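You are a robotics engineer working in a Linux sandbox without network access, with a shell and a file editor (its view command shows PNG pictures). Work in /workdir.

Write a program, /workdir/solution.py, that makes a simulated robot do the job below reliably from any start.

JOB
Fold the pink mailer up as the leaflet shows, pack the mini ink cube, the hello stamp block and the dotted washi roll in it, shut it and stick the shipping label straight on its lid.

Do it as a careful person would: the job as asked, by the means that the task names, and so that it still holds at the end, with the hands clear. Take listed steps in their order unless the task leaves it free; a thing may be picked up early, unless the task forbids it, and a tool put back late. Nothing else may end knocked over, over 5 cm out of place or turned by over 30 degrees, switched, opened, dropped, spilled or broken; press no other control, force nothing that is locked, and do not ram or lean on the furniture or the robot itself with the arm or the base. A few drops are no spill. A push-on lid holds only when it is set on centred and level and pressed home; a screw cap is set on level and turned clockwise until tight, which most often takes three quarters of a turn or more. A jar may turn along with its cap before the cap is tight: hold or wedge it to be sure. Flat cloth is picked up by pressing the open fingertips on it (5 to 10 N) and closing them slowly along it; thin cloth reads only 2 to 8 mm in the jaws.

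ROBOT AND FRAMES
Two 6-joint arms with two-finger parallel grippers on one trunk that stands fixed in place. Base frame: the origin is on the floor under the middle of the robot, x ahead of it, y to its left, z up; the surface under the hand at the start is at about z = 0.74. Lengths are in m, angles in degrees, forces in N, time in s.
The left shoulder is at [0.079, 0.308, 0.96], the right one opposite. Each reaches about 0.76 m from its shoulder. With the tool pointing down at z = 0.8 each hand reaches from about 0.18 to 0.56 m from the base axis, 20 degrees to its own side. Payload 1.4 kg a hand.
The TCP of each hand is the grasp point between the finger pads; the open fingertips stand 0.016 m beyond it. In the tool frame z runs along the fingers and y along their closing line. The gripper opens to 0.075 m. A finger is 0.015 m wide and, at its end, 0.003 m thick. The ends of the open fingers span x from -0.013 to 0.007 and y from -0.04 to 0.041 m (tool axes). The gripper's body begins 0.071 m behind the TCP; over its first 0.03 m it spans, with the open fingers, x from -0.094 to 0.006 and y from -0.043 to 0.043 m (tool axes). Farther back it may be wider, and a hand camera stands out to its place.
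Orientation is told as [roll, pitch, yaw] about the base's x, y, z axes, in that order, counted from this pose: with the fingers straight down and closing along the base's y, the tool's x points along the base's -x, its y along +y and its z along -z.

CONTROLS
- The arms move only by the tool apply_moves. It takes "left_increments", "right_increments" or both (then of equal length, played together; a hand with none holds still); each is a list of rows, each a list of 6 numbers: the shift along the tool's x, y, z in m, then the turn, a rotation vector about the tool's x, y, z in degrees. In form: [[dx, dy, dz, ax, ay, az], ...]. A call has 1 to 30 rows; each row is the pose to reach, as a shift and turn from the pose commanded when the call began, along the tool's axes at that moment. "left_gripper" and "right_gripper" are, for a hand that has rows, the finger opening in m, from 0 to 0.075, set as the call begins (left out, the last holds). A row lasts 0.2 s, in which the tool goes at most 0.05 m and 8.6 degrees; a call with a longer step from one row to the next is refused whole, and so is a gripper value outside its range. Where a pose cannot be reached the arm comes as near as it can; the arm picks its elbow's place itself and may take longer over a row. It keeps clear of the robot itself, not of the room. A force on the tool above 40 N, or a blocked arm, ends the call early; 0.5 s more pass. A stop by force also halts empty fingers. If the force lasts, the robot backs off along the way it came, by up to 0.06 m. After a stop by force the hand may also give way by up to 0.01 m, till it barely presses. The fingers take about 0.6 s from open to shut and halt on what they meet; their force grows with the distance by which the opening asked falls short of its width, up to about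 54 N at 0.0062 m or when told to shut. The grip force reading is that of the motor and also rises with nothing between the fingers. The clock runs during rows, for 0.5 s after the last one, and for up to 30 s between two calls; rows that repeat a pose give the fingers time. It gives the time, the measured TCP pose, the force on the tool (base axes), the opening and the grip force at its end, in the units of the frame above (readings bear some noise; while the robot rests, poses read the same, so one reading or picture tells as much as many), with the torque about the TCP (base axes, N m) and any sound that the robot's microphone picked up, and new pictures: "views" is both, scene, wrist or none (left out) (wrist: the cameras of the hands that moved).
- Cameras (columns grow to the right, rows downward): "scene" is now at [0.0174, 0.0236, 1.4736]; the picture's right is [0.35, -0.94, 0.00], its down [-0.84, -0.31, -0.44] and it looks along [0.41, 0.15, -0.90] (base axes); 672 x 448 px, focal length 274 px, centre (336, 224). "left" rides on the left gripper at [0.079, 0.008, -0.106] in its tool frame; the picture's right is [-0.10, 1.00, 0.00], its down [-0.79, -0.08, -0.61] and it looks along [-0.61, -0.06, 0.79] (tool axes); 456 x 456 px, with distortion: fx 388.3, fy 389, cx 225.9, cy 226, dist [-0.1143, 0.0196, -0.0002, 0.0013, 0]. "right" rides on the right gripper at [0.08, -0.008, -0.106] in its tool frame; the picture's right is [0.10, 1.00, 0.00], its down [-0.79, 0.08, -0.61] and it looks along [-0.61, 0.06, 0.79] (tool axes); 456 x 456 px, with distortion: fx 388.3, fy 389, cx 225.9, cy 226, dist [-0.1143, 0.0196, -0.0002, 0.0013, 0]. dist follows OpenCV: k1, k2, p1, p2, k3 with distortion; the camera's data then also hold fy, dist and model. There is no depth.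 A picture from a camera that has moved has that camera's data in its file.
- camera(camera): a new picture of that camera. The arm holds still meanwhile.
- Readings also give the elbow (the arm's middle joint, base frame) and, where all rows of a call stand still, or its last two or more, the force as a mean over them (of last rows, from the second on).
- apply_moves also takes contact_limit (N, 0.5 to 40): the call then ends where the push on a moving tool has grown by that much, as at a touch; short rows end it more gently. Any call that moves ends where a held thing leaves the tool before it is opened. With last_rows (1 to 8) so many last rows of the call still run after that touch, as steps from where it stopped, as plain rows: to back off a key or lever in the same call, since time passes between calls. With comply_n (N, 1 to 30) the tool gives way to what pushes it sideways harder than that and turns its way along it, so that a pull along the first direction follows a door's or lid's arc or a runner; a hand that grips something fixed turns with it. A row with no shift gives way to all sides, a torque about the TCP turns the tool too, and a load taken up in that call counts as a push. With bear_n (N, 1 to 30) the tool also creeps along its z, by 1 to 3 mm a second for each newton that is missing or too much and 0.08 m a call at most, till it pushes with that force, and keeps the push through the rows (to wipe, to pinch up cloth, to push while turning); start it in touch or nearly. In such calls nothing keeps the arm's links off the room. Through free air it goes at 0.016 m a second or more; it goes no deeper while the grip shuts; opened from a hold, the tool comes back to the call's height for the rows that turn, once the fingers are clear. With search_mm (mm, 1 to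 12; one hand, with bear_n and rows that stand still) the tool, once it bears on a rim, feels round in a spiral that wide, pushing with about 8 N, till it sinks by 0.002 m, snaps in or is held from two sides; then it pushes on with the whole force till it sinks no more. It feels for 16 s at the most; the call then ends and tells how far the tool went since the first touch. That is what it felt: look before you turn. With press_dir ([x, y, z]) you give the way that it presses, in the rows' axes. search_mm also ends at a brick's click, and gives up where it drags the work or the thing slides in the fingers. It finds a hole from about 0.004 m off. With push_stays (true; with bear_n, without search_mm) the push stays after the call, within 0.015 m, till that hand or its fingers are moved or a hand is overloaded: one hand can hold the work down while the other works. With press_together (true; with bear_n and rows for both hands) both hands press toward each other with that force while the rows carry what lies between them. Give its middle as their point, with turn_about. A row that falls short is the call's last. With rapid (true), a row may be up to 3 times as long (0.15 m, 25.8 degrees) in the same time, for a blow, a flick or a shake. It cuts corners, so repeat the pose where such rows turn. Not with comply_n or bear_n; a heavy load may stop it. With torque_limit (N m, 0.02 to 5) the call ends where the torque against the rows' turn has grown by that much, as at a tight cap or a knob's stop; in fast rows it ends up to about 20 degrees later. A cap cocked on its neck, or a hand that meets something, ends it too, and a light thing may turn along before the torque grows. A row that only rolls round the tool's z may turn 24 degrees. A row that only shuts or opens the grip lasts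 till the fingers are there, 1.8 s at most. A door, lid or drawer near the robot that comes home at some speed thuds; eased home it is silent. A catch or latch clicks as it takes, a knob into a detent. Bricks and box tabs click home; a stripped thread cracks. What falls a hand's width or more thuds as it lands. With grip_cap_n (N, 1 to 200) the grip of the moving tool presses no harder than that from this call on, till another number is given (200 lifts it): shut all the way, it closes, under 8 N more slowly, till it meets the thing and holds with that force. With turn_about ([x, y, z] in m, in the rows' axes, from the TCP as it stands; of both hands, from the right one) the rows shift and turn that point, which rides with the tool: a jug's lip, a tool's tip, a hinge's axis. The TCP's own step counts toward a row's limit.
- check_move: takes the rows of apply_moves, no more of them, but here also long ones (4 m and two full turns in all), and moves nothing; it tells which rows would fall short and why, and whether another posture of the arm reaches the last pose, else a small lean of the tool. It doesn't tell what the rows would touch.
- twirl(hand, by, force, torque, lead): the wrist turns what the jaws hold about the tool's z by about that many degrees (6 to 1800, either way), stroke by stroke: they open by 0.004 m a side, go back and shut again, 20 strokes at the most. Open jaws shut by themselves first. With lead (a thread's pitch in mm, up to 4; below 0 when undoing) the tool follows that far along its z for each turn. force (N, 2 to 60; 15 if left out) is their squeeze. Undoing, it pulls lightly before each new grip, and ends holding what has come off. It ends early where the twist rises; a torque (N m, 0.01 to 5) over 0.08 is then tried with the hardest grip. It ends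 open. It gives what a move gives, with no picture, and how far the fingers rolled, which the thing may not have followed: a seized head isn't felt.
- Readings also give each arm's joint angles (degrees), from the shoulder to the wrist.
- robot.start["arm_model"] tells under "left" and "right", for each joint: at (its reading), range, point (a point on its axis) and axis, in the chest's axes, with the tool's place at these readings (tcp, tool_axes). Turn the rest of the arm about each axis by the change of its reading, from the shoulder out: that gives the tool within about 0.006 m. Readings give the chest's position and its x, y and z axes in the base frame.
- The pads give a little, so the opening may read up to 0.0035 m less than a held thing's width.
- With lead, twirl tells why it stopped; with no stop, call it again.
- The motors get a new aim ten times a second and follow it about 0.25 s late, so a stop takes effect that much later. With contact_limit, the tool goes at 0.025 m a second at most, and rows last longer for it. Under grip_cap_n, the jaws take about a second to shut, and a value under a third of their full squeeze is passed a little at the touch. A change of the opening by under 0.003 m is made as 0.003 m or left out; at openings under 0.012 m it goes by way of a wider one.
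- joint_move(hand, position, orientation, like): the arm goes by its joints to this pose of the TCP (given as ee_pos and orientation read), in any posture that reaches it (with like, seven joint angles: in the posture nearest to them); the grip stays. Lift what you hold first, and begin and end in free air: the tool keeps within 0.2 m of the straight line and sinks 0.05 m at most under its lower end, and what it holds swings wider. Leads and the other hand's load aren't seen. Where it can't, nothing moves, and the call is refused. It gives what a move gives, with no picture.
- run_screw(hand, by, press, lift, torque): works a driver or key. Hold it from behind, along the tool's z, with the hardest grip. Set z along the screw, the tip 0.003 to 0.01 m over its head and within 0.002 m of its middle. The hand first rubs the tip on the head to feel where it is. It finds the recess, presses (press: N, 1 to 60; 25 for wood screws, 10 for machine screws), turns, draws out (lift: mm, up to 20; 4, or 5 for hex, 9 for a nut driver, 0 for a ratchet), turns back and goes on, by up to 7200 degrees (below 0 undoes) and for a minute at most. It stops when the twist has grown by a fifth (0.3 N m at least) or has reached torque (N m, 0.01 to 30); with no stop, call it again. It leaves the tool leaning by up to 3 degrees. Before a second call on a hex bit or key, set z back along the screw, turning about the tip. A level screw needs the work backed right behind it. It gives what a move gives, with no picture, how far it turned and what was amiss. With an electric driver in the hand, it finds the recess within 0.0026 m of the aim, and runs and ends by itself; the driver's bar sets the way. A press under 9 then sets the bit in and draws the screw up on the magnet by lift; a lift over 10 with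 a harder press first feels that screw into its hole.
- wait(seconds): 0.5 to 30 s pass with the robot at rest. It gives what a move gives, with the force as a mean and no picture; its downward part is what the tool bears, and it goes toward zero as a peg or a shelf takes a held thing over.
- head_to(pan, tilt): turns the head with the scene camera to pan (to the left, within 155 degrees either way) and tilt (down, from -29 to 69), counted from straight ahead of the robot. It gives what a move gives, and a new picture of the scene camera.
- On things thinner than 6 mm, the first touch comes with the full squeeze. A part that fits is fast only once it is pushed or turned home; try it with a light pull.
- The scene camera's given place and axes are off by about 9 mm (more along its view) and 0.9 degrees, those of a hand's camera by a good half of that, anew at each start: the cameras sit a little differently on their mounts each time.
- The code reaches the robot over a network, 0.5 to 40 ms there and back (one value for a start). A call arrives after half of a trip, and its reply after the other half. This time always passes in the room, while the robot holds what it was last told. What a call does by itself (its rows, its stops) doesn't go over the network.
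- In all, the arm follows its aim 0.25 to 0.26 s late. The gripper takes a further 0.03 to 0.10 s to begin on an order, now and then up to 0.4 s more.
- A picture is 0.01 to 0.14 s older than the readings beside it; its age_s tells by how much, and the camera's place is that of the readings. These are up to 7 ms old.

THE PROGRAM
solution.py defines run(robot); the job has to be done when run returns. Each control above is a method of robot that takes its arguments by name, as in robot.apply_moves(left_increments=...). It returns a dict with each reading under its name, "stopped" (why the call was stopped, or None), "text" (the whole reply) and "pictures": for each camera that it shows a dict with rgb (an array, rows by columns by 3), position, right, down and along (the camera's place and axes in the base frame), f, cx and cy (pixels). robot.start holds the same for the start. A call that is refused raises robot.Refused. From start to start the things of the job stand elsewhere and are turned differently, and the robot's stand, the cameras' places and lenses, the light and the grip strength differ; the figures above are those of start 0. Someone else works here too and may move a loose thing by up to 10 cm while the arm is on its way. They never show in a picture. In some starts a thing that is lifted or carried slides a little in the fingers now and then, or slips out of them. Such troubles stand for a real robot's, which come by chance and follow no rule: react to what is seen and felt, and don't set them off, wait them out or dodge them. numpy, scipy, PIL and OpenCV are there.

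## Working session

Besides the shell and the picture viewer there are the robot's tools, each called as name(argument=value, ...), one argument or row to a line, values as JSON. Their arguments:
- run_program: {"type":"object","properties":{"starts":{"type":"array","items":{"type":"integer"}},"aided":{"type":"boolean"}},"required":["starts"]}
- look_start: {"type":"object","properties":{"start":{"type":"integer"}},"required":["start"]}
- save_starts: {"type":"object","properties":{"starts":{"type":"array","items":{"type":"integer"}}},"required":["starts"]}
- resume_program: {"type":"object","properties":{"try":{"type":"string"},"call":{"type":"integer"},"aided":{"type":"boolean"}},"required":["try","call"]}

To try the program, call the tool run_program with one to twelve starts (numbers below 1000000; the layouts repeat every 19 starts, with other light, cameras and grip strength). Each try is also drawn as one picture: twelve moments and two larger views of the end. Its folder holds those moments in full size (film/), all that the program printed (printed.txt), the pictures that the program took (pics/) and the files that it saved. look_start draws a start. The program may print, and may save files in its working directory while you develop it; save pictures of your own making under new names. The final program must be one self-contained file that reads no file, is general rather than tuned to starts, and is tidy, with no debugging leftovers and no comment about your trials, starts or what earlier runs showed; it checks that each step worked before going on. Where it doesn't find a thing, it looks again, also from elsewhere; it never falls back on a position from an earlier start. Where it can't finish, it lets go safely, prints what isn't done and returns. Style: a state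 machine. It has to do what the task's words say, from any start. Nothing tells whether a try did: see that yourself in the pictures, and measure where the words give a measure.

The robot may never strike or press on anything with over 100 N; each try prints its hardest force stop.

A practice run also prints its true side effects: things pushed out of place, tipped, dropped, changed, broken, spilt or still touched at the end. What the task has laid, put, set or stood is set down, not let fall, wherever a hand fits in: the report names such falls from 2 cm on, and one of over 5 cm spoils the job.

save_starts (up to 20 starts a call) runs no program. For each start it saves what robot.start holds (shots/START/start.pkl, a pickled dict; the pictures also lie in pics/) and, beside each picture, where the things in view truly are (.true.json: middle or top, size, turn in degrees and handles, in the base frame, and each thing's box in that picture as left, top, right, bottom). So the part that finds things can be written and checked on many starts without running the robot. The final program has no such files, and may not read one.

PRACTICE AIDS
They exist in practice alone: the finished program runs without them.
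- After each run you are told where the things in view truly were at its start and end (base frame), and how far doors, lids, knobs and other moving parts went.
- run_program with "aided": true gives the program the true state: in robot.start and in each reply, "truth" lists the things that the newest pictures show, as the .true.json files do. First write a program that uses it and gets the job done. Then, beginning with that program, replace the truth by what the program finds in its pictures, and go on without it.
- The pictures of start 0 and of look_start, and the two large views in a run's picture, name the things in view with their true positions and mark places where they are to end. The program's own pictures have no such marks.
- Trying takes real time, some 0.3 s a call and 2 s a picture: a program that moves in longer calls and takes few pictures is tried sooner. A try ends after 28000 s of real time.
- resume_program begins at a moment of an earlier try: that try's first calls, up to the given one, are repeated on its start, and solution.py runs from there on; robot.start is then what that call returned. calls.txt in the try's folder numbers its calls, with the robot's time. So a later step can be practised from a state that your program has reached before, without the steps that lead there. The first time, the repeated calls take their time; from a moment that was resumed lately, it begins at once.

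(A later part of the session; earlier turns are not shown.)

resume_program(
  try="037_start1",
  call=41,
  aided=true,
)

```text
start 1: the program ran to its end; ended at 244 s after 131 calls; force stops 0; side effects: km box front is still touched; km box right front ear is still touched; picture: runs/048_start1/film.png
truly, at the start (base frame, m): pink mailer middle [0.352, 0.001, 0.75], turned -89.0 degrees; mini ink cube middle [0.571, 0.204, 0.758], turned 100.0 degrees; pink mailer inside top [0.356, 0.001, 0.752], turned -89.0 degrees; hello stamp block middle [0.514, 0.273, 0.758], turned 81.0 degrees; dotted washi roll middle [0.395, 0.386, 0.757], turned 137.0 degrees; shipping label middle [0.446, -0.313, 0.824], turned -89.0 degrees; pink mailer right front ear middle [0.277, -0.102, 0.75], turned to -0.0 degrees (shut 90.0, open 0.0); pink mailer front wall middle [0.274, 0.0, 0.75], turned to 0.0 degrees (shut 90.0, open 0.0); pink mailer right outer wall middle [0.353, -0.109, 0.75], turned to 0.0 degrees (shut 90.0, open 0.0); pink mailer right wall top middle [0.354, -0.139, 0.75], turned to -0.0 degrees (shut 90.0, open 0.0); pink mailer right inner wall middle [0.354, -0.168, 0.75], turned to -0.0 degrees (shut 90.0, open 0.0); pink mailer right back ear middle [0.43, -0.1, 0.75], turned to 0.0 degrees (shut 90.0, open 0.0); pink mailer left front ear middle [0.274, 0.102, 0.75], turned to -0.0 degrees (shut 90.0, open 0.0); pink mailer back wall middle [0.43, 0.002, 0.75], turned to -0.0 degrees (shut 90.0, open 0.0); green project mat middle [0.427, 0.002, 0.744], turned -89.0 degrees; pink mailer left inner wall middle [0.35, 0.17, 0.75], turned to -0.0 degrees (shut 90.0, open 0.0)
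truly, at the end (base frame, m): pink mailer middle [0.375, -0.01, 0.751], turned -106.0 degrees; mini ink cube middle [0.571, 0.204, 0.758], turned 100.0 degrees; pink mailer inside top [0.378, -0.012, 0.752], turned -106.0 degrees; dotted washi roll middle [0.395, 0.386, 0.757], turned 137.0 degrees; shipping label middle [0.446, -0.313, 0.824], turned -89.0 degrees; pink mailer right front ear middle [0.273, -0.088, 0.751], turned to 0.2 degrees (shut 90.0, open 0.0); pink mailer left front ear middle [0.322, 0.087, 0.773], turned to 89.3 degrees (shut 90.0, open 0.0); pink mailer front wall middle [0.3, 0.011, 0.751], turned to -0.2 degrees (shut 90.0, open 0.0); pink mailer left back ear middle [0.441, 0.067, 0.781], turned to 55.4 degrees (shut 90.0, open 0.0); pink mailer right outer wall middle [0.345, -0.116, 0.751], turned to 0.6 degrees (shut 90.0, open 0.0); pink mailer left outer wall middle [0.404, 0.095, 0.751], turned to -0.4 degrees (shut 90.0, open 0.0); pink mailer left inner wall middle [0.418, 0.143, 0.774], turned to -0.5 degrees (shut 90.0, open 0.0); pink mailer right wall top middle [0.337, -0.145, 0.751], turned to -0.1 degrees (shut 90.0, open 0.0); pink mailer left wall top middle [0.412, 0.123, 0.753], turned to 46.3 degrees (shut 90.0, open 0.0); pink mailer left lid wing middle [0.484, 0.053, 0.848], turned to 0.0 degrees (shut 90.0, open 0.0); pink mailer right inner wall middle [0.329, -0.173, 0.751], turned to 0.3 degrees (shut 90.0, open 0.0)
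truly, parts that move: pink mailer right front ear turns from 90 (shut) to 0 (open) degrees: -0 at the start, -0 to 3.1 on the way, 0.2 at the end; pink mailer front wall turns from 90 (shut) to 0 (open) degrees: 0 at the start, -0.2 to 0 on the way, -0.2 at the end; pink mailer right outer wall turns from 90 (shut) to 0 (open) degrees: 0 at the start, 0 to 3.1 on the way, 0.6 at the end; pink mailer right wall top turns from 90 (shut) to 0 (open) degrees: -0 at the start, -0.3 to -0 on the way, -0.1 at the end; pink mailer right inner wall turns from 90 (shut) to 0 (open) degrees: -0 at the start, -0 to 0.3 on the way, 0.3 at the end; pink mailer right back ear turns from 90 (shut) to 0 (open) degrees: 0 at the start, -18.8 to 0 on the way, -6.3 at the end; pink mailer left front ear turns from 90 (shut) to 0 (open) degrees: -0 at the start, -0 to 150.7 on the way, 89.3 at the end; pink mailer back wall turns from 90 (shut) to 0 (open) degrees: -0 at the start, -0 to 144.6 on the way, 69.6 at the end
```

```bash
cd /workdir && cut -c1-220 $(dev/last)/log.txt; ls $(dev/last)/pics | grep png | tr '\n' ' '
```

```text
[48] top l[163.8  34.  127.5] e[-0.8 -4.  -1.2] g60.5 T352,1,0 back:40 lid:12
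[50] rest l[209.4  48.7  60.1] e[-0.7  0.9 -1.3] g59.8 T353,1,0 back:14
[55] 95 l[ 81.6  62.9 157.1] e[ 36.6  11.  -11.6] g0.0 T351,2,2 back:76 lid:8 flap:-7
[56] rest l[204.   56.8  91.4] e[ 4.   4.4 -0.1] g0.0 T351,2,2 back:36 lid:1
[60] look lrs box [351.    1.9   1.5] T351,2,2 agr 0.55/269 front=-1(0) back=36(36) lid=1(1)
== checkpoint 63 back45 t=100.2
[65] 135 l[-56.1  50.5 123.8] e[ 4.3 -1.4  3. ] g0.0 T350,1,2 z1 t0 back:128 lid:9 rfe:1 rw:-11
[66] slid l[28.6 37.9 46.3] e[-0.5 -2.1 11.4] g0.0 T350,1,2 back:123 lid:2
[67] f8 l[17.2 40.2 34. ] e[-4.6  0.3  7.2] g0.0 T350,1,2 back:140 lid:2 lbe:-5 rbe:-5 rw:-11
[68] 8s l[14.5 40.4 30.9] e[-7.3  0.5  4.1] g0.0 T350,1,2 back:145 lid:2 lbe:-19 rbe:-19 rw:-11
[69] off l[99.1 40.1 40. ] e[1.4 0.1 1.1] g0.0 T350,1,2 front:2 back:101 lid:2 lbe:-6 rfe:1 rbe:-6
[73] look lrs box [350.1   1.2   1.4] T350,1,2 agr 0.82/390 front=1(2) back=100(101) lid=1(2) lbe=-6(-6) rfe=1(1) rbe=-6(-6) rw=-10
== checkpoint 73 back t=120.3
[80] ear90 l[43.7 97.4 26.5] e[28.6 13.   5.8] g0.0 T350,1,2 z2 t1 lo:-4 lt:2 li:1 lbe:30 ro:1 rfe:1 rbe:-6
[81] ear160 l[45.8 88.5 25.5] e[14.8 39.4  4.5] g0.0 T350,1,2 back:93 lt:1 li:1 lbe:96 rbe:-6
[84] off l[ 21.4 102.1  19.1] e[ 0.6 -0.4 -1.4] g0.0 T350,1,2 z1 t0 back:91 lt:1 li:1 lbe:95 rfe:1 rbe:-6
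[88] look sl box [350.1   1.2   1.5] T350,1,2 agr 0.75/390 front=2(2) back=94(95) lid=1 flap=-1 lt=1(1) li=1(1) lbe=95(95) rfe=1(1) rbe=-6(-6) rw=-10
== checkpoint 88 back ear t=148.5
[94] held r[-15.4 -58.    4.5] e[ 5.9 -2.4 -2.4] g0.0 T331,2,-10 front:2 back:69 lo:1 lt:1 li:1 lbe:56 ro:1 rfe:1 rbe:-6 rw:-4
[97] look sr box [331.    2.3 -10. ] T331,2,-10 agr 0.63/300 front=2(2) back=69(69) lid=1 flap=-1 lo=-0(1) lt=1(1) li=1(1) lbe=55(56) ro=0(1) rfe=1(1) rbe=-6(-6) rw=-10
[105] ear70 l[-70.9  93.8  41.4] e[ 1.2 -4.1 -2.8] g0.0 T330,2,-10 back:69 lt:1 lfe:17 ro:1 rfe:1 rbe:-6 rw:-4
[106] rest l[-73.8 137.   30.4] e[-1.8  1.5 -0.6] g0.0 T330,2,-10 back:69 lt:1 li:1 lfe:17 ro:1 rfe:1 rbe:-6
[107] ear150 l[-72.1  58.5  15.1] e[-0.1  4.4 -0.6] g0.0 T330,2,-10 back:69 lfe:151 ro:1 rfe:1 rbe:-6 rw:-4
[109] off l[-74.5  97.9  24.5] e[-2.5  0.1 -2.9] g0.0 T330,2,-10 back:69 lt:1 li:1 lfe:89 ro:1 rfe:1 rbe:-6
[113] look sl box [330.    2.   -9.8] T330,2,-10 agr 0.79/309 back=69(69) lid=1 flap=-1 lo=1(0) lt=1(1) li=1 lfe=89(89) lbe=55 ro=1(1) rfe=1(1) rbe=-6(-6) rw=-4(-4)
== checkpoint 113 flat ear t=180.6
[120] pinched 12.3 l[-79.7  79.9  22.7] e[-0.4 -0.1  0.3] g2.4 T330,2,-10 back:69 lfe:90 ro:1 rfe:1 rbe:-6 rw:-4
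[121] 90 l[-56.6  91.6  21.1] e[-35.8  11.6  -2.2] g3.5 T341,5,-16 back:69 lfe:92 ro:1 rfe:1 rbe:-6 rw:-4
[122] 90+ l[-56.2  91.8  20.3] e[-35.3  11.8  -3.1] g3.5 T341,5,-16 back:69 lfe:92 ro:1 rfe:1 rbe:-6 rw:-4
[129] pinch r[-62.6 -68.9   6.9] e[-11.1 -18.1 -11.4] g0.0 T371,-1,-11 z1 t0 back:67 lt:1 li:1 lfe:91 lbe:56 rfe:1
[132] free l[-21.9  80.   73.2] e[-1.   0.  -0.1] g23.8 T371,-1,-11 z1 t0 back:67 lt:1 li:1 lfe:89 lbe:56 rfe:1
[136] look slr box [370.5  -0.9 -11.4] T371,-1,-11 z1 t0 agr 0.62/268 back=68(67) lid=1 flap=-1 lt=1(1) li=1(1) lfe=89(89) lbe=56(56) rfe=1(1) rbe=-6 rw=-3
== checkpoint 136 front t=204.7
[149] curl l[-14.8 177.8  57.7] e[ 7.3 -1.   0.8] g49.7 T375,-11,-16 z1 t0 back:69 lo:3 lt:54 li:14 lfe:89 lbe:55
[150] rest l[-22.5 229.5  40.6] e[-0.5  1.5 -0.3] g49.7 T374,-8,-14 z1 t0 back:71 lt:24 li:1 lfe:89 rbe:-6
[152] (40, 52, 11) l[-21.7 145.   69.5] e[ 0.7  0.6 -1.2] g49.7 T374,-10,-15 z5 t3 lo:14 lt:78 li:12 lfe:89 lbe:55 ro:3 rfe:3
[153] (84, 72, 13) l[-25.9  77.1  62. ] e[-3.4 -1.3 -4.9] g49.7 T375,-11,-16 z1 t0 back:71 lt:46 lfe:89 lbe:55 ro:1
[157] look lrs box [374.5 -10.6 -15.8] T375,-11,-16 z1 t0 agr 0.54/202 back=70(71) lid=1 flap=-1 lt=47(46) lfe=89(89) lbe=55(55) ro=1(1) rbe=-6 rw=-3
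== checkpoint 157 up t=230.9
[158] i25 g50 F0.1 l[-29.   77.7  47.6] e[-6.6  5.2 -8.8] g49.7 T375,-11,-16 z1 t0 back:70 lt:46 lfe:89 lbe:55 ro:1
[159] i40 g46 F0.2 l[-32.1  79.7  36.4] e[-9.7  6.4 -9. ] g46.9 T375,-11,-16 z1 t0 back:70 lt:46 lfe:89 lbe:55 ro:1
[160] i52 g36 F0.0 l[-33.9  80.7  26.5] e[-11.4   7.4 -10.5] g36.7 T375,-10,-16 z1 t0 back:70 lt:46 lfe:89 lbe:55 ro:1
[161] i62 g28 F0.0 l[-33.7  81.7  20.7] e[-11.3   6.2 -10.4] g27.6 T375,-10,-16 z1 t0 back:70 lt:46 lfe:89 lbe:55 ro:1
[162] i74 g21 F0.0 l[-33.3  83.8  18.6] e[-10.9   6.   -9.5] g20.6 T375,-10,-16 z1 t0 back:70 lt:46 lfe:89 lbe:55 ro:1
[163] i84 g16 F0.1 l[-34.3  87.1  15.9] e[-11.8   6.6 -10.7] g14.7 T375,-10,-16 z1 t0 back:70 lt:46 lfe:89 lbe:55 ro:1
[164] i90 g12 F0.0 l[-34.1  87.7  15.8] e[-11.7   5.9 -10.3] g11.9 T375,-10,-16 z1 t0 back:70 lt:46 lfe:89 lbe:55 ro:1
[165] i90 g8 F0.1 l[-34.1  86.8  16.2] e[-11.7   6.5  -9.8] g7.7 T375,-10,-16 z1 t0 back:70 lt:46 lfe:89 lbe:55 ro:1
[167] open l[-28.8  83.4  18.8] e[-6.4  3.  -7.3] g29.7 T375,-10,-16 z1 t0 back:70 lt:46 lfe:89 lbe:55 ro:1
[168] off l[-22.6  81.1  84.4] e[-0.2  0.8 -1.6] g29.7 T375,-10,-16 z1 t0 back:70 lt:46 lfe:89 lbe:55 ro:1
[172] look lrs box [374.6 -10.  -15.9] T375,-10,-16 z1 t0 agr 0.60/205 back=69(70) lid=1 lt=46(46) lfe=89(89) lbe=55(55) ro=1(1) rbe=-6 rw=-4
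== checkpoint 172 side t=243.4
055_scene.png 056_scene.png 071_left.png 075_scene.png 076_left.png 077_right.png 078_scene.png 083_scene.png 091_scene.png 092_left.png 093_right.png 094_scene.png 100_scene.png 101_left.png 107_left.png 110_scene.png 111_scene.png 112_left.png 115_scene.png 119_scene.png 120_scene.png 121_right.png 122_scene.png 128_left.png 137_scene.png 138_scene.png 139_left.png 140_scene.png 161_scene.png 162_scene.png 163_left.png 164_right.png 168_scene.png 183_scene.png 184_left.png 185_right.png 186_scene.png 199_scene.png 200_left.png 201_right.png 202_scene.png 
```

```bash
cd /workdir && python - <<'E'
s=open('dev/dry.py').read()
s=s.replace("PP=platepts(np.eye(4))","""PP=platepts(np.eye(4)); REC=[]; on0=g['on']
def on(panel,p,**a):
    r=on0(panel,p,**a); REC.append((r,{k.replace('_',' '):v for k,v in a.items()})); return r
g['on']=on
def cards(s,paths):
    A=dict(s.tracker.angles); Bi=inverse(s.tracker.box)
    for h in paths:
        tip=place(Bi,s.chain(h,F.q[h]).pose[:3,3])*(1,SIDE[h],1)
        if REC:
            r,a=min(REC,key=lambda t:norm(t[0]-tip))
            if norm(r-tip)<14+F.g[h]/2: A.update({k.replace('left',h):max(v,A[k.replace('left',h)]) for k,v in a.items()})
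    P=folded(s.tracker.box,A); pts=np.vstack([place(P[n],GRID[n]) for n in P]); nm=np.concatenate([[abbr(n)]*len(GRID[n]) for n in P]); k=pts[:,2]>4; k[0]=True
    return pts[k],nm[k]""")
s=s.replace("        for h in paths:\n            ch=","""        pts,nm=cards(s,paths)
        for h in HANDS:
            ch=s.chain(h,F.q[h]); d,q=hdist(h,ch.pose,int(F.g[h]),pts); d=d+np.where(q[:,2]>-22,99,0); i=d.argmin(); key=f'{h[0]}-{nm[i]}'
            if d[i]-1.35<W.get(key,5): W[key]=d[i]-1.35; AT[key]=q[i].round()
            W[h[0]+'-arm']=min(W.get(h[0]+'-arm',99),ddist(drums(h,ch),pts))
        for h in paths:
            ch=""").replace("W={}","W={}; AT={}").replace("f'{a} {v:.0f}' for a,v in W","f'{a} {v:.0f}{AT.get(a,\"\")}' for a,v in W").replace("    s.reply=reply_for(F.q,F.g)\nBd.play","    s.reply=reply_for(F.q,F.g); REC.clear()\nBd.play")
s=s.replace("g['ang']=lambda","def sync(j,*n,**a):\n    for k,v in A(**a).items(): j.tracker.expect(k,v,1)\ng['sync']=sync; g['ang']=lambda")
open('dev/dry.py','w').write(s)
s=open('dev/harness.py').read().replace("def sync(j,*names):","def sync(j,*names,**nominal):"); open('dev/harness.py','w').write(s)
s=open('dev/strokes.py').read()
s=s.replace("St((-5,150,z),90,(35,90))","St((-5,152,z),90,(42,90))")
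open('dev/strokes.py','w').write(s)
E
cat > dev/e3.py <<'E'
def main(robot):
    j=restore(robot); b=j.body; L=W(j,'left'); R=W(j,'right'); b.view('scene')
    R.go(R.here(),push=(0,0,-22)); back_pry(L); back_raise(L); sync(j,'left','right','scene',back=36); hold_flap(R); checkpoint(j,'back45'); b.view('scene')
    for k,(a,f) in enumerate(((146,8),(149,10),(152,12))):
        back_over(L,a,f,k==0)
        if ang('back')>85: break
    sync(j,'left','right','scene',back=88,be=-6); checkpoint(j,'back')
    L.by(0,110,0); L.by(0,0,20)
    back_ear(L,j.tracker.angles['left back ear'],88); sync(j,'scene','left',lbe=92); checkpoint(j,'back ear'); R.by(0,0,15); R.by(-50,0,40); b.view('scene'); hold_floor(R); R.st('held'); sync(j,'scene','right'); b.view('scene')
    flat_ear(L); sync(j,'scene','left',lfe=90); checkpoint(j,'flat ear'); b.view('scene')
    handle(L,R); sync(j,'scene','left','right',front=90); checkpoint(j,'front')
    L.by(0,60,0); side_up(L); sync(j,'left','right','scene'); checkpoint(j,'up')
    side_down(L); sync(j,'left','right','scene'); checkpoint(j,'side')
E
python dev/build.py dev/e3.py runs/037_start1/c0041.pkl; time dev/py dev/dry.py
```

```text
main:1062/back_raise:1049 r-arm -18 r-lid -6[-88. -40. -92.]
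main:1062/back_raise:1050 r-arm -17
main:1064/back_over:1056 l-flap -3[ -1.  -4. -23.]
main:1068/hold_floor:973 r-arm 2
main:1068/hold_floor:973 r-arm 0
main:1069/flat_ear:986 l-arm 4 r-arm 0 l-lw 3[-99. -49. -91.]
main:1069/flat_ear:988 l-arm 4 r-arm 0
main:1069/flat_ear:988 l-arm 1 r-arm 0
main:1069/flat_ear:988 l-arm -1 r-arm 0
main:1069/flat_ear:988 l-arm -3 r-arm 0
main:1069/flat_ear:989 l-arm -6 r-arm 0
main:1069/flat_ear:990 l-arm -2 r-arm 0
main:1069/flat_ear:992 l-arm -9 r-arm 0
main:1069/flat_ear:993 l-arm -9 r-arm 0
main:1069/flat_ear:993 l-arm 6 r-arm 0
main:1070/handle:996 r-arm 0
main:1070/handle:996 l-arm 12 r-arm 0 plate 11
main:1070/handle:997 l-lfe -2[ -6.  -1. -24.] r-arm 0
main:1070/handle:998 l-lfe -2[ -6.  -1. -24.] r-arm 0
main:1070/handle:1000 r-arm 6
main:1070/handle:1001 l-lfe -2[ -6.  -1. -24.] r-front -2[-24.   1. -22.]
main:1070/handle:1001 r-front -2[-24.   1. -22.]
main:1071 r-front -2[-24.   1. -22.]
main:1071/side_up:1017 r-front -2[-24.   1. -22.]
main:1071/side_up:1017 r-front -2[-24.   1. -22.]
main:1071/side_up:1019/seat:1015 r-front -2[-24.   1. -22.]
main:1071/side_up:1019/seat:1015 r-front -2[-24.   1. -22.]
main:1071/side_up:1019/seat:1015 r-front -2[-24.   1. -22.]
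main:1071/side_up:1019 r-front -2[-24.   1. -22.]
main:1071/side_up:1019 r-front -2[-24.   1. -22.]
main:1071/side_up:1020/seat:1015 r-front -2[-24.   1. -22.]
main:1071/side_up:1020/seat:1015 r-front -2[-24.   1. -22.]
main:1071/side_up:1020/seat:1015 r-front -2[-24.   1. -22.]
main:1071/side_up:1021 r-front -2[-24.   1. -22.]
main:1071/side_up:1022 r-front -2[-24.   1. -22.]
main:1071/side_up:1024 r-front -2[-24.   1. -22.]
main:1071/side_up:1026 r-front -2[-24.   1. -22.]
main:1071/side_up:1026 r-front -2[-24.   1. -22.]
main:1072/side_down:1029 r-front -2[-24.   1. -22.]
main:1072/side_down:1029 r-front -2[-24.   1. -22.]
main:1072/side_down:1029 r-front -2[-24.   1. -22.]
main:1072/side_down:1029 r-front -2[-24.   1. -22.]
main:1072/side_down:1029 r-front -2[-24.   1. -22.]
main:1072/side_down:1029 r-front -2[-24.   1. -22.]
main:1072/side_down:1029 l-lfe 3[ -1.  -2. -25.] r-front -2[-24.   1. -22.]
main:1072/side_down:1029 l-lfe 2[ -1.  -0. -25.] r-front -2[-24.   1. -22.]
main:1072/side_down:1030 l-lfe 2[ -1.  -0. -25.] r-front -2[-24.   1. -22.]
main:1072/side_down:1030 r-front -2[-24.   1. -22.]
main:1072/side_down:1030 r-front -2[-24.   1. -22.]
real	0m2.162s
user	0m2.229s
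sys	0m0.068s
```

```bash
cd /workdir/dev && cat > /tmp/s1.py <<'E'
from opt import *
C=np.vstack([cloud(A(back=90,front=f,lbe=92,lfe=90,rbe=-6)) for f in(45,70,90)])
for tip in((-25,-30,3),(-30,-50,3),(-15,-55,3),(-25,0,3)):
    print(tip); search('right',[(vec(*tip),C),(vec(*tip)+(0,0,25),C)],0,n=4,leans=range(10,66,10),tows=range(70,181,15))
E
time ./py /tmp/s1.py
```

```text
(-25, -30, 3)
   1 cam -90 lean 10 tow -130: card 1
   -1 cam -180 lean 20 tow -160: card -1 plate 15
   -2 cam -255 lean 20 tow -115: card -2 mat 26 room 5
   -3 cam -120 lean 10 tow -175: card -3
(-30, -50, 3)
   3 cam -255 lean 30 tow -70: card 3 mat 10 room 18
   1 cam -105 lean 50 tow -85: card 1 mat -1
   0 cam -180 lean 60 tow -100: card 0 mat -1 room 30 plate 30
   -1 cam -75 lean 50 tow -85: card -1 mat -0 room 34
(-15, -55, 3)
   10 cam -255 lean 30 tow -85: card 10 mat 9 room 18
   4 cam -90 lean 10 tow -160: card 4
   3 cam -45 lean 40 tow -70: card 3 room 13
   1 cam -180 lean 30 tow -145: card 1 mat 33 plate 17
(-25, 0, 3)
   3 cam -120 lean 10 tow -160: card 3
   3 cam -90 lean 10 tow -115: card 3
   -0 cam -165 lean 20 tow -145: card -0 plate 20
   -1 cam -60 lean 30 tow -85: card -1 mat 34
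real	0m10.632s
user	0m19.407s
sys	0m1.625s
```

```bash
cd /workdir/dev && cat > /tmp/s1.py <<'E'
from opt import *
exec(open('/workdir/dev/strokes.py').read())
C=np.vstack([cloud(A(back=90,front=f,lbe=92,lfe=90,rbe=-6)) for f in(45,70,90)])
O=otherpts('left',St((-15,80,28),180,(22,180)),24)
for tip in((-8,-25,3),(-8,-40,3),(0,-35,3)):
    print(tip); search('right',[(vec(*tip),C),(vec(*tip)+(0,0,25),C)],0,O,n=4,leans=range(15,66,5),tows=range(60,151,10),cams=[15,25,40,55,70,90,110,180,235,250,260,270])
E
time ./py /tmp/s1.py
```

```text
(-8, -25, 3)
   1 cam -55 lean 50 tow -80: card 1 mat 5 room 30
   -0 cam -180 lean 40 tow -130: card -0 mat 26 room 33 plate 20 hh 25
   -1 cam -250 lean 30 tow -100: card -1 mat 10 room 15 hh 31
   -1 cam -110 lean 40 tow -110: card 0 mat 26 hh 9
(-8, -40, 3)
   3 cam -270 lean 35 tow -80: card 4 mat -1 room 2
   3 cam -55 lean 50 tow -80: card 3 mat 5 room 27
   2 cam -180 lean 35 tow -140: card 2 mat 30 room 35 plate 18 hh 20
   -0 cam -110 lean 40 tow -110: card -0 mat 26 hh 24
(0, -35, 3)
   3 cam -90 lean 50 tow -90: card 6 mat -1
   3 cam -260 lean 25 tow -100: card 3 room 6 hh 24
   2 cam -40 lean 45 tow -80: card 2 mat 22 room 13
   0 cam -180 lean 40 tow -140: card 0 room 33 plate 23 hh 21
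real	0m14.098s
user	0m26.438s
sys	0m1.337s
```

```bash
cd /workdir && python - <<'E'
s=open('dev/strokes.py').read()
a=s.index('def handle('); b=s.index('U=lambda')
s=s[:a]+'''def handle(h,top=78):
    def P(a,dz=0): return St(on('left front ear',(-82,120,1.35),front=a,left_front_ear=90)+dz*EZ,180,(np.interp(a,(0,80),(12,-12)),180),at=(0,0,-6))
    h.go(P(0,30),gap=34); h.go(P(0)); h.b.settle(h.h); h.b.grip(h.h,0,grip_cap_n=6); h.st('pinched %s'%h.b.reply[h.h+'_grasp_force'])
    for A in(range(3,30,6),range(33,top+1,5)):
        h.path([P(a) for a in A],[5*vec(sin(a+52),0,cos(a+52)) for a in A],speed=30); h.st(str(A[-1]))
    A=range(top-10,39,-10); h.path([P(a) for a in A],[(0,0,0) for a in A],speed=40); h.go(h.here(),gap=24,grip_cap_n=200); h.by(0,0,40); h.st('free')
def grab_front(h,a0):
    def H(a,dz=0,g=34): return St(on('front',(-51.5-30,45,0),front=a)+dz*EZ,90,(42,90),at=(6,g/2,0))
    h.go(shifted(H(a0),vec(-28,0,45)),gap=34); h.go(shifted(H(a0),vec(-28,0,0))); h.b.view(h.h)
    def H(a,g=34): return St(on('front',(-104.3,45,0),front=a)-20*EZ,90,(42,90),at=(6,g/2,0))
    A=np.linspace(a0,90,8); h.path([H(a) for a in A],[2.5*vec(sin(a),0,cos(a)) for a in A],speed=40); h.st('90')
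    P=St((-51.5,45,22),90,(42,90),at=(6,0,0))
    h.go(shifted(P,vec(4,0,8)),gap=10,speed=25); h.go(P,speed=30); h.b.grip(h.h,0,grip_cap_n=30); h.st('pinch'); h.go(P,push=(0,0,-14)); h.st('down')
'''+s[b:]
s=s.replace("range(15,96,8)],speed=90); h.st('95')","range(15,76,6)],speed=90); h.st('75')").replace("range(85,34,-10)","range(65,24,-10)").replace("range(45,136,10)","range(35,136,10)")
open('dev/strokes.py','w').write(s)
s=open('dev/dry.py').read()
s=s.replace("    if bad: print(","    bad=[b for b in bad if b not in SEEN]; SEEN.update(bad)\n    if bad: print(").replace("REC=[];","REC=[]; SEEN=set();")
open('dev/dry.py','w').write(s)
E
cat > dev/e3.py <<'E'
def main(robot):
    j=restore(robot); b=j.body; L=W(j,'left'); R=W(j,'right'); b.view('scene')
    R.go(R.here(),push=(0,0,-22)); L.by(0,40,20)
    flat_ear(L); sync(j,'scene','left',lfe=90); checkpoint(j,'flat ear'); b.view('scene')
    handle(L); sync(j,'scene','left',front=40); checkpoint(j,'front'); b.view('scene')
    L.swing(St((214,45,60),180,(25,180)),60); back_pry(L); back_raise(L); sync(j,'left','right','scene',back=33); hold_flap(R); checkpoint(j,'back45'); b.view('scene')
    for k,(a,f) in enumerate(((146,8),(149,10),(152,12))):
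        back_over(L,a,f,k==0)
        if ang('back')>85: break
    sync(j,'left','right','scene',back=88,be=-6); checkpoint(j,'back')
    L.by(0,110,0); L.by(0,0,20)
    back_ear(L,j.tracker.angles['left back ear'],88); sync(j,'scene','left',lbe=92); checkpoint(j,'back ear'); b.view('scene')
    hold_flap(L); R.by(0,0,15); R.by(-50,0,40); grab_front(R,j.tracker.angles['front']); sync(j,'scene','left','right',front=90); checkpoint(j,'grabbed')
    L.by(0,0,15); L.by(-20,40,30); side_up(L); sync(j,'left','right','scene'); checkpoint(j,'up')
    side_down(L); sync(j,'left','right','scene'); checkpoint(j,'side')
E
python dev/build.py dev/e3.py runs/037_start1/c0041.pkl; dev/py dev/dry.py; dev/py -c "
from lib import *
exec(open('dev/strokes.py').read())
print(St((0,0,0),90,(42,90),at=(6,17,0)))"
```

```text
main:1069/handle:996 plate 11
main:1069/handle:996 plate -2
main:1069/handle:998 plate 2
main:1070/back_raise:1054 r-arm 4
main:1072/back_over:1061 l-flap -3[ -1.  -4. -23.]
main:1076/back_ear:981 l-lfe -13[ -9.  31. -88.]
main:1076/back_ear:982 l-lfe -12[ -4.  27. -87.]
main:1077/grab_front:1002 r-front 4[  8. -28. -23.]
main:1077/grab_front:1004 r-front -2[  6. -22. -25.]
main:1078 r-front -2[-17.   1. -23.]
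main:1079/side_down:1034 l-lfe 3[ -1.  -2. -25.]
main:1079/side_down:1034 l-lfe 2[ -1.  -0. -25.]
[[  0.    1.   -0.  -17. ]
 [  0.7  -0.   -0.7  -4.5]
 [ -0.7   0.   -0.7   4. ]
 [  0.    0.    0.    1. ]]
```

```bash
cd /workdir && cat > /tmp/s1.py <<'E'
from opt import *
for tag,k in(('A',dict(front=42,lfe=90)),('B',dict(front=90,ro=90,rt=80,ri=100,rfe=90,rbe=90))):
  for e in(90,130,160):
    a=A(back=90,lbe=e,**k)
    p=place(folded(np.eye(4),a)['left back ear'],(51.5+26,80+38,-6))
    print(tag,e,p.round()); search('left',[(p,cloud(a))],0,n=4,tows=range(80,201,15),leans=range(10,66,5))
E
time dev/py /tmp/s1.py
```

```text
A 90 [14. 87. 27.]
   23 cam 225 lean 50 tow 125: card 23 mat 28 room 22 plate 35
   22 cam 90 lean 45 tow 125: card 22 room 23
   21 cam 195 lean 60 tow 110: card 21 mat 24 room 30
   19 cam 255 lean 40 tow 125: card 19 mat 22 room 17
A 130 [18. 61. 27.]
   17 cam 90 lean 35 tow 200: card 17
   16 cam 165 lean 55 tow 200: card 16 mat 24 room 34 plate 34
   16 cam 135 lean 50 tow 185: card 16
   15 cam 60 lean 25 tow 185: card 15
A 160 [32. 47. 27.]
   25 cam 90 lean 45 tow 185: card 25
   15 cam 120 lean 55 tow 170: card 15 plate 24
   11 cam 60 lean 30 tow 170: card 11
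   10 cam 150 lean 55 tow 185: card 10 mat 24 plate 32
B 90 [14. 87. 27.]
   23 cam 210 lean 55 tow 125: card 23 mat 31 room 21 plate 32
   21 cam 75 lean 55 tow 110: card 21 mat 24 room 20
   19 cam 255 lean 40 tow 125: card 20 mat 22 room 17
   18 cam 180 lean 50 tow 155: card 18 mat 25 room 19 plate 34
B 130 [18. 61. 27.]
   18 cam 90 lean 25 tow 170: card 18
   14 cam 180 lean 50 tow 170: card 14 mat 23 room 29
   13 cam 60 lean 35 tow 125: card 13 room 32
   11 cam 255 lean 30 tow 155: card 11 room 9
B 160 [32. 47. 27.]
   14 cam 180 lean 55 tow 185: card 14 mat 12
   13 cam 90 lean 30 tow 170: card 13
   9 cam 60 lean 35 tow 140: card 9
   6 cam 255 lean 35 tow 170: card 6 room 6
real	0m21.103s
user	0m20.107s
sys	0m1.100s
```

```bash
cd /workdir && cat > /tmp/s1.py <<'E'
from opt import *
for e in(-25,0,22,45,68,90,110,130,145,160):
    cs=[]
    for k in(dict(front=42,lfe=90),dict(front=90,ro=90,rt=80,ri=100,rfe=90,rbe=90)):
        a=A(back=90,lbe=max(e,-8),**k); b=dict(a); b['left back ear']=e
        cs.append((place(folded(np.eye(4),b)['left back ear'],(51.5+25,80+37,-6)),cloud(a)))
    print(e,end=''); search('left',cs,0,n=1,tows=range(50,211,8),leans=range(10,66,5),cams=[95],free=16)
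E
time dev/py /tmp/s1.py
```

```text
-25   17 cam 95 lean 55 tow 66: card 18 mat 13 room 18
0   17 cam 95 lean 55 tow 66: card 17 mat 13 room 21
22   18 cam 95 lean 55 tow 130: card 18 mat 23 room 18
45   20 cam 95 lean 55 tow 122: card 20 mat 17 room 18
68   21 cam 95 lean 40 tow 138: card 21 room 26
90   19 cam 95 lean 30 tow 146: card 19
110   18 cam 95 lean 35 tow 130: card 18 room 34
130   14 cam 95 lean 30 tow 138: card 14
145   12 cam 95 lean 30 tow 178: card 12
160   10 cam 95 lean 30 tow 178: card 10
real	0m7.440s
user	0m7.340s
sys	0m0.250s
```

```bash
cd /workdir && python - <<'E'
s=open('dev/strokes.py').read()
a=s.index('        w,cam,lean,tow,r,off=keys'); b=s.index('    h.swing(shifted(E(e0-22)')
s=s[:a]+'''        lean,tow,off=keys(e,(0,55,72,3),(22,55,98,3),(45,52,118,4),(68,42,130,5),(90,33,138,5),(130,30,145,5),(150,30,175,5))
        return St(on('left back ear',(51.5+24,80+36,-off),back=w0,left_back_ear=e),95,(lean,tow))
'''+s[b:]
s=s.replace("np.interp(a,(0,80),(12,-12))","np.interp(a,(0,80),(0,-20))").replace("90,(42,90),at=(6,g/2,0))","90,(42,90),at=(6,-g/2,0))")
open('dev/strokes.py','w').write(s)
E
python dev/build.py dev/e3.py runs/037_start1/c0041.pkl; dev/py dev/dry.py
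```

```text
main:1070/back_raise:1054 r-arm 4
main:1072/back_over:1061 l-flap -3[ -1.  -4. -23.]
main:1076/back_ear:980 l-lw 2[-87. -16. -61.]
main:1077/grab_front:1004 r-front -1[ -0.  17. -22.]
main:1078 r-front -2[-17.   1. -23.]
main:1079/side_down:1034 l-lfe 3[ -1.  -2. -25.]
main:1079/side_down:1034 l-lfe 2[ -1.  -0. -25.]
```

resume_program(
  try="037_start1",
  call=41,
  aided=true,
)

```text
start 1: the program ran to its end; ended at 283 s after 143 calls; force stops 0; side effects: km box front is still touched; picture: runs/049_start1/film.png
truly, at the start (base frame, m): pink mailer middle [0.352, 0.001, 0.75], turned -89.0 degrees; mini ink cube middle [0.571, 0.204, 0.758], turned 100.0 degrees; pink mailer inside top [0.356, 0.001, 0.752], turned -89.0 degrees; hello stamp block middle [0.514, 0.273, 0.758], turned 81.0 degrees; dotted washi roll middle [0.395, 0.386, 0.757], turned 137.0 degrees; shipping label middle [0.446, -0.313, 0.824], turned -89.0 degrees; pink mailer right front ear middle [0.277, -0.102, 0.75], turned to -0.0 degrees (shut 90.0, open 0.0); pink mailer front wall middle [0.274, 0.0, 0.75], turned to 0.0 degrees (shut 90.0, open 0.0); pink mailer right outer wall middle [0.353, -0.109, 0.75], turned to 0.0 degrees (shut 90.0, open 0.0); pink mailer right wall top middle [0.354, -0.139, 0.75], turned to -0.0 degrees (shut 90.0, open 0.0); pink mailer right inner wall middle [0.354, -0.168, 0.75], turned to -0.0 degrees (shut 90.0, open 0.0); pink mailer right back ear middle [0.43, -0.1, 0.75], turned to 0.0 degrees (shut 90.0, open 0.0); pink mailer left front ear middle [0.274, 0.102, 0.75], turned to -0.0 degrees (shut 90.0, open 0.0); pink mailer back wall middle [0.43, 0.002, 0.75], turned to -0.0 degrees (shut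 90.0, open 0.0); green project mat middle [0.427, 0.002, 0.744], turned -89.0 degrees; pink mailer left inner wall middle [0.35, 0.17, 0.75], turned to -0.0 degrees (shut 90.0, open 0.0)
truly, at the end (base frame, m): pink mailer middle [0.355, 0.002, 0.75], turned -90.0 degrees; mini ink cube middle [0.572, 0.204, 0.758], turned 100.0 degrees; pink mailer inside top [0.359, 0.002, 0.752], turned -90.0 degrees; hello stamp block middle [0.514, 0.273, 0.758], turned 81.0 degrees; dotted washi roll middle [0.395, 0.386, 0.757], turned 137.0 degrees; shipping label middle [0.446, -0.313, 0.824], turned -89.0 degrees; pink mailer front wall middle [0.303, 0.002, 0.777], turned to 89.1 degrees (shut 90.0, open 0.0); pink mailer right front ear middle [0.304, -0.1, 0.776], turned to 1.4 degrees (shut 90.0, open 0.0); pink mailer left front ear middle [0.325, 0.086, 0.776], turned to 81.4 degrees (shut 90.0, open 0.0); pink mailer right outer wall middle [0.355, -0.108, 0.751], turned to 0.1 degrees (shut 90.0, open 0.0); pink mailer left lid wing middle [0.43, 0.094, 0.851], turned to 0.9 degrees (shut 90.0, open 0.0); pink mailer left outer wall middle [0.355, 0.112, 0.751], turned to 0.5 degrees (shut 90.0, open 0.0); pink mailer left back ear middle [0.41, 0.104, 0.776], turned to 6.6 degrees (shut 90.0, open 0.0); pink mailer right wall top middle [0.355, -0.138, 0.751], turned to -0.3 degrees (shut 90.0, open 0.0); pink mailer left wall top middle [0.355, 0.141, 0.753], turned to 36.4 degrees (shut 90.0, open 0.0); pink mailer left inner wall middle [0.355, 0.165, 0.77], turned to -0.3 degrees (shut 90.0, open 0.0)
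truly, parts that move: pink mailer right front ear turns from 90 (shut) to 0 (open) degrees: -0 at the start, -0 to 1.4 on the way, 1.4 at the end; pink mailer front wall turns from 90 (shut) to 0 (open) degrees: 0 at the start, 0 to 89.2 on the way, 89.1 at the end; pink mailer right outer wall turns from 90 (shut) to 0 (open) degrees: 0 at the start, 0 to 0.1 on the way, 0.1 at the end; pink mailer right wall top turns from 90 (shut) to 0 (open) degrees: -0 at the start, -0.3 to -0 on the way, -0.3 at the end; pink mailer right inner wall turns from 90 (shut) to 0 (open) degrees: -0 at the start, -0 to 0.3 on the way, 0.3 at the end; pink mailer right back ear turns from 90 (shut) to 0 (open) degrees: 0 at the start, -17.9 to 0 on the way, -5.7 at the end; pink mailer left front ear turns from 90 (shut) to 0 (open) degrees: -0 at the start, -0 to 150.4 on the way, 81.4 at the end; pink mailer back wall turns from 90 (shut) to 0 (open) degrees: -0 at the start, -0 to 144.3 on the way, 76.6 at the end
```

```bash
cd /workdir && cut -c1-180 $(dev/last)/log.txt
```

```text
[51] ear70 l[-70.4  93.5  41.5] e[ 1.6 -4.4 -2.7] g0.0 T352,1,1 lfe:17
[52] rest l[-72.8 135.7  30.4] e[-0.8  0.3 -0.6] g0.0 T352,1,1 lfe:17
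[53] ear150 l[-72.8  60.5  14.3] e[-0.8  6.4 -1.3] g0.0 T352,1,1 lfe:150
[55] off l[-72.8  99.5  25.9] e[-0.8  1.7 -1.5] g0.0 T352,1,1 lfe:89
[59] look sl box [351.9   1.    0.5] T352,1,1 agr 0.87/338 lfe=89(89)
== checkpoint 59 flat ear t=95.1
[66] pinched 9.9 l[-86.   80.2  34.5] e[-4.   0.2 -0.9] g2.4 T352,1,1 lfe:90
[67] 27 l[-64.4  80.5  43.3] e[-3.2  0.5 -1.6] g2.8 T353,2,0 front:20 lfe:90
[68] 78 l[-21.4  81.   35.2] e[-0.7  1.   1.3] g2.8 T353,2,0 front:67 lfe:89
[71] free l[-41.4  81.6  84.1] e[ 2.   1.6 -0.8] g23.8 T353,2,0 front:31 lfe:89
[74] look sl box [352.8   2.   -0.3] T353,2,0 agr 0.89/320 front=29(31) lfe=89(89)
== checkpoint 74 front t=111.0
[81] top l[165.   34.2 126. ] e[ 0.4 -3.8 -2.7] g60.5 T353,2,0 front:31 back:39 lid:11
[83] rest l[211.8  47.2  63.2] e[ 1.7 -0.6  1.8] g59.8 T353,2,0 front:31 back:15
[88] 75 l[107.6  58.4 151. ] e[  3.    6.3 -11.8] g0.0 T354,2,0 front:31 back:67 lid:9
[89] rest l[215.1  55.6  64.5] e[1.4 3.1 0.1] g0.0 T354,2,0 front:31 back:28 lid:1
[93] look lrs box [353.6   1.9  -0.3] T354,2,0 agr 0.53/271 front=30(31) back=28(28) lid=1(1) lfe=89
== checkpoint 96 back45 t=142.6
[98] 135 l[-56.   50.7 122. ] e[ 4.3 -1.2  1.2] g0.0 T354,2,0 front:31 back:129 lid:8 lfe:89
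[99] slid l[28.6 38.2 45.9] e[-0.5 -1.7 11. ] g0.0 T354,2,0 front:33 back:124 lid:2
[100] f8 l[18.4 40.8 34.4] e[-3.3  0.9  7.6] g0.0 T354,2,0 front:33 back:140 lid:2 lfe:89 lbe:-5 rbe:-5
[101] 8s l[16.1 40.7 31.8] e[-5.7  0.8  5. ] g0.0 T354,2,0 front:33 back:144 lid:2 lfe:89 lbe:-18 rbe:-18
[102] off l[96.7 40.  38.2] e[-0.9  0.1 -0.7] g0.0 T354,2,0 front:33 back:84 lid:1 lbe:-6 rbe:-6
[104] f10 l[32.8 41.6 21.5] e[12.3  1.7 -3.4] g0.0 T354,2,0 back:140 lid:1 lbe:-8 rbe:-8
[105] 8s l[32.3 41.5 21.3] e[11.9  1.6 -3.6] g0.0 T354,2,0 back:141 lid:1 lbe:-11 rbe:-11
[106] off l[97.7 40.  38.5] e[ 0.  -0.  -0.4] g0.0 T354,2,0 front:33 back:84 lid:1 lbe:-6 rbe:-6
[108] f12 l[40.  44.6 15.1] e[20.7  4.7 -7.9] g0.0 T354,2,0 front:33 back:140 lbe:-8 rbe:-8
[109] 8s l[39.9 44.6 15.1] e[20.6  4.7 -7.9] g0.0 T353,2,0 front:34 back:140 lbe:-9 rbe:-9
[110] off l[97.1 41.  38.6] e[-0.6  1.  -0.3] g0.0 T353,2,0 front:34 back:84 lid:1 lbe:-6 rbe:-6
[114] look lrs box [353.    2.   -0.1] T353,2,0 agr 0.56/298 front=32(34) back=84(84) lid=1(1) lfe=89 lbe=-6(-6) ro=-1(0) rbe=-6(-6)
== checkpoint 114 back t=194.5
[121] ear90 l[ 48.  103.5  48.3] e[31.7 17.2 21.7] g0.0 T354,2,0 front:33 back:89 lbe:10 lw:1 rfe:1 rbe:-6
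[122] ear160 l[40.4 44.1 29.7] e[ 6.3 -4.2  3.7] g0.0 T354,2,0 front:33 back:78 lbe:6 lw:1 rfe:1
[125] off l[ 23.2 104.1  27.2] e[-1.   0.9  0.9] g0.0 T354,2,0 front:33 back:78 lfe:89 lbe:6 lw:1 rfe:1 rbe:-6
[129] look sl box [353.7   2.3  -0.2] T354,2,0 agr 0.78/432 front=31(33) back=77(78) lid=1 lfe=89(89) lbe=5(6) lw=1(1) rfe=1(1) rbe=-6(-6)
== checkpoint 129 back ear t=223.4
[139] 90 r[-50.9 -36.5  40.6] e[-15.    4.    2.4] g35.0 T354,2,0 front:69 back:78 lfe:89 lbe:6 rfe:1 rbe:-6
[142] pinch r[-50.6 -35.4  32.5] e[0.9 5.1 6.5] g2.8 T354,2,0 front:89 back:78 lfe:89 lbe:6 rfe:1 rbe:-6
[143] down r[-52.4 -38.7  29.9] e[-0.9  1.8  3.9] g2.8 T354,2,0 front:89 back:78 lfe:89 lbe:6 rfe:1 rbe:-6
[147] look slr box [354.4   2.   -0.1] T354,2,0 agr 0.60/258 front=89(89) back=77(78) lo=-1(-0) li=1(0) lfe=89(89) lbe=6(6) lw=1 rfe=1(1) rbe=-6
== checkpoint 147 grabbed t=241.9
[161] curl l[-24.1 178.2  56.5] e[-2.  -0.5 -0.4] g49.3 T355,2,0 front:89 back:78 lt:64 li:14 lfe:89 lbe:6 rfe:1
[162] rest l[-22.2 231.   41.2] e[-0.2  3.   0.3] g49.7 T355,2,0 front:89 back:78 lt:29 li:1 lfe:89 rfe:1 rbe:-6
[164] (40, 52, 11) l[-22.7 138.7  72.7] e[-0.3 -5.7  2.1] g49.7 T355,2,0 front:89 back:78 lt:36 lfe:89 lbe:7 lw:1 rfe:1
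[165] (84, 72, 13) l[-24.9  77.5  63.4] e[-2.4 -0.9 -3.5] g49.7 T355,2,0 front:89 back:78 lt:36 lfe:89 lbe:7 lw:1 rfe:1
[169] look lrs box [355.1   2.1   0.2] T355,2,0 agr 0.69/285 front=89(89) back=76(78) flap=-1 lt=37(36) lfe=89(89) lbe=7(7) lw=1(1) rfe=1(1) rbe=-6
== checkpoint 169 up t=271.1
[170] i25 g50 F0.1 l[-30.6  81.1  49.3] e[-8.1  8.6 -7.1] g49.7 T355,2,0 front:89 back:78 lt:36 lfe:89 lbe:7 lw:1 rfe:1
[171] i40 g46 F0.0 l[-30.5  81.9  38. ] e[-8.1  8.6 -7.4] g45.8 T355,2,0 front:89 back:77 lt:36 lfe:89 lbe:7 rfe:1
[172] i52 g36 F0.0 l[-31.  82.  29.] e[-8.6  8.7 -8. ] g35.7 T355,2,0 front:89 back:77 lt:36 lfe:89 lbe:7 rfe:1
[173] i62 g28 F0.0 l[-31.3  84.3  23.1] e[-8.8  8.7 -8. ] g27.6 T355,2,0 front:89 back:77 lt:36 lfe:89 lbe:7 rfe:1
[174] i74 g21 F0.1 l[-30.5  86.   20.2] e[-8.1  8.2 -7.9] g20.6 T355,2,0 front:89 back:77 lt:36 lfe:89 lbe:7 rfe:1
[175] i84 g16 F0.1 l[-29.9  87.7  19. ] e[-7.4  7.1 -7.6] g15.7 T355,2,0 front:89 back:77 lt:36 lfe:84 lbe:7 rfe:1
[176] i90 g12 F0.1 l[-29.4  87.9  19. ] e[-6.9  6.1 -7.1] g11.5 T355,2,0 front:89 back:77 lt:36 lfe:75 lbe:7 rfe:1
[177] i90 g8 F0.5 l[-29.2  85.1  19.1] e[-6.8  4.8 -7. ] g7.3 T355,2,0 front:89 back:77 lt:36 lfe:80 lbe:7 rfe:1
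[179] open l[-27.4  83.   20.6] e[-4.9  2.7 -5.4] g30.4 T355,2,0 front:89 back:77 lt:36 lfe:81 lbe:7 rfe:1
[180] off l[-23.9  80.   85.8] e[-1.4 -0.3 -0.3] g30.4 T355,2,0 front:89 back:76 lt:36 lfe:81 lbe:7 lw:1 rfe:1
[184] look lrs box [355.1   2.2  -0. ] T355,2,0 agr 0.62/262 front=89(89) back=76(76) flap=-1 lo=1(0) lt=37(36) lfe=81(81) lbe=7(7) lw=1(1) rfe=1(1) rbe=-6
== checkpoint 184 side t=282.9
```

```bash
cd /workdir && d=$(dev/last); ls $d/pics | grep png | tr '\n' ' ' | cut -c300-700; sed -n 114,126p $d/calls.txt
```

```text
ng 146_left.png 151_left.png 154_scene.png 155_scene.png 156_left.png 157_scene.png 165_right.png 172_scene.png 173_scene.png 174_left.png 175_right.png 180_scene.png 195_scene.png 196_left.png 197_right.png 198_scene.png 210_scene.png 211_left.png 212_right.png 213_scene.png 
114 194.6 s camera
115 197.3 s apply_moves
116 198.4 s apply_moves
117 201.9 s apply_moves
118 203.5 s apply_moves
119 203.5 s camera
120 203.5 s camera
121 207.9 s apply_moves
122 210.2 s apply_moves
123 218.7 s wait
124 218.7 s camera
125 221.7 s apply_moves
126 223.4 s apply_moves
```

```bash
cd /workdir && d=$(dev/last); python dev/mont.py 3 0.9 $d/pics/146_left.png $d/pics/151_left.png $d/o0129l.jpg
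```

```text
(410, 1230, 3)
```

View /workdir/tmp/m.png

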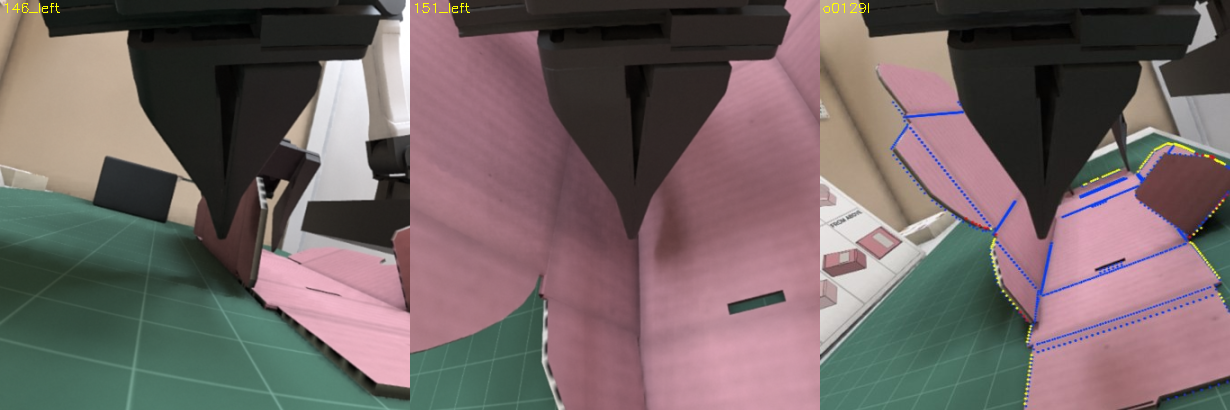

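```bash
cd /workdir && cat > /tmp/s1.py <<'E'
from opt import *
for e in(-25,0,22,45,68,90,110,130,145,160):
    cs=[]; z=np.interp(e,(50,110),(11,25)); w=np.interp(e,(90,140),(88,78))
    for k in(dict(front=34,lfe=90),dict(front=90,ro=90,rt=80,ri=100,rfe=90,rbe=90)):
        a=A(back=w,lbe=max(e,-8),**k); b=dict(a); b['left back ear']=e
        cs.append((place(folded(np.eye(4),b)['left back ear'],(51.5+z,80+37,-8)),cloud(a)))
    print(e,end=''); search('left',cs,0,n=2,tows=range(50,211,8),leans=range(20,66,5),cams=[140,170],free=4 if e<100 else 16)
E
time dev/py /tmp/s1.py
```

```text
-25   14 cam 170 lean 40 tow 58: card 14 mat 18 room 12
   11 cam 140 lean 35 tow 58: card 11 room 18
0   5 cam 170 lean 40 tow 50: card 5 mat 13 room 6
   5 cam 140 lean 40 tow 50: card 5 mat 33 room 7
22   9 cam 140 lean 60 tow 66: card 9 mat 9 room 15
   7 cam 170 lean 50 tow 66: card 7 mat 8 room 24
45   15 cam 140 lean 55 tow 66: card 15 mat 17 room 25
   9 cam 170 lean 50 tow 66: card 9 mat 9 room 29
68   17 cam 170 lean 60 tow 90: card 17 mat 14 room 29
   11 cam 140 lean 65 tow 74: card 15 mat 7 room 24
90   16 cam 170 lean 65 tow 98: card 16 mat 12 room 27
   6 cam 140 lean 55 tow 130: card 6 mat 6 room 18
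110   16 cam 170 lean 40 tow 178: card 16 plate 25
   13 cam 140 lean 55 tow 130: card 13 mat 13 room 20
130   21 cam 170 lean 45 tow 162: card 21 room 32 plate 34
   14 cam 140 lean 45 tow 146: card 14 room 30
145   24 cam 170 lean 45 tow 170: card 24
   15 cam 140 lean 45 tow 146: card 15 room 32
160   20 cam 170 lean 45 tow 186: card 20
   12 cam 140 lean 40 tow 170: card 12
real	0m10.794s
user	0m10.661s
sys	0m0.288s
```

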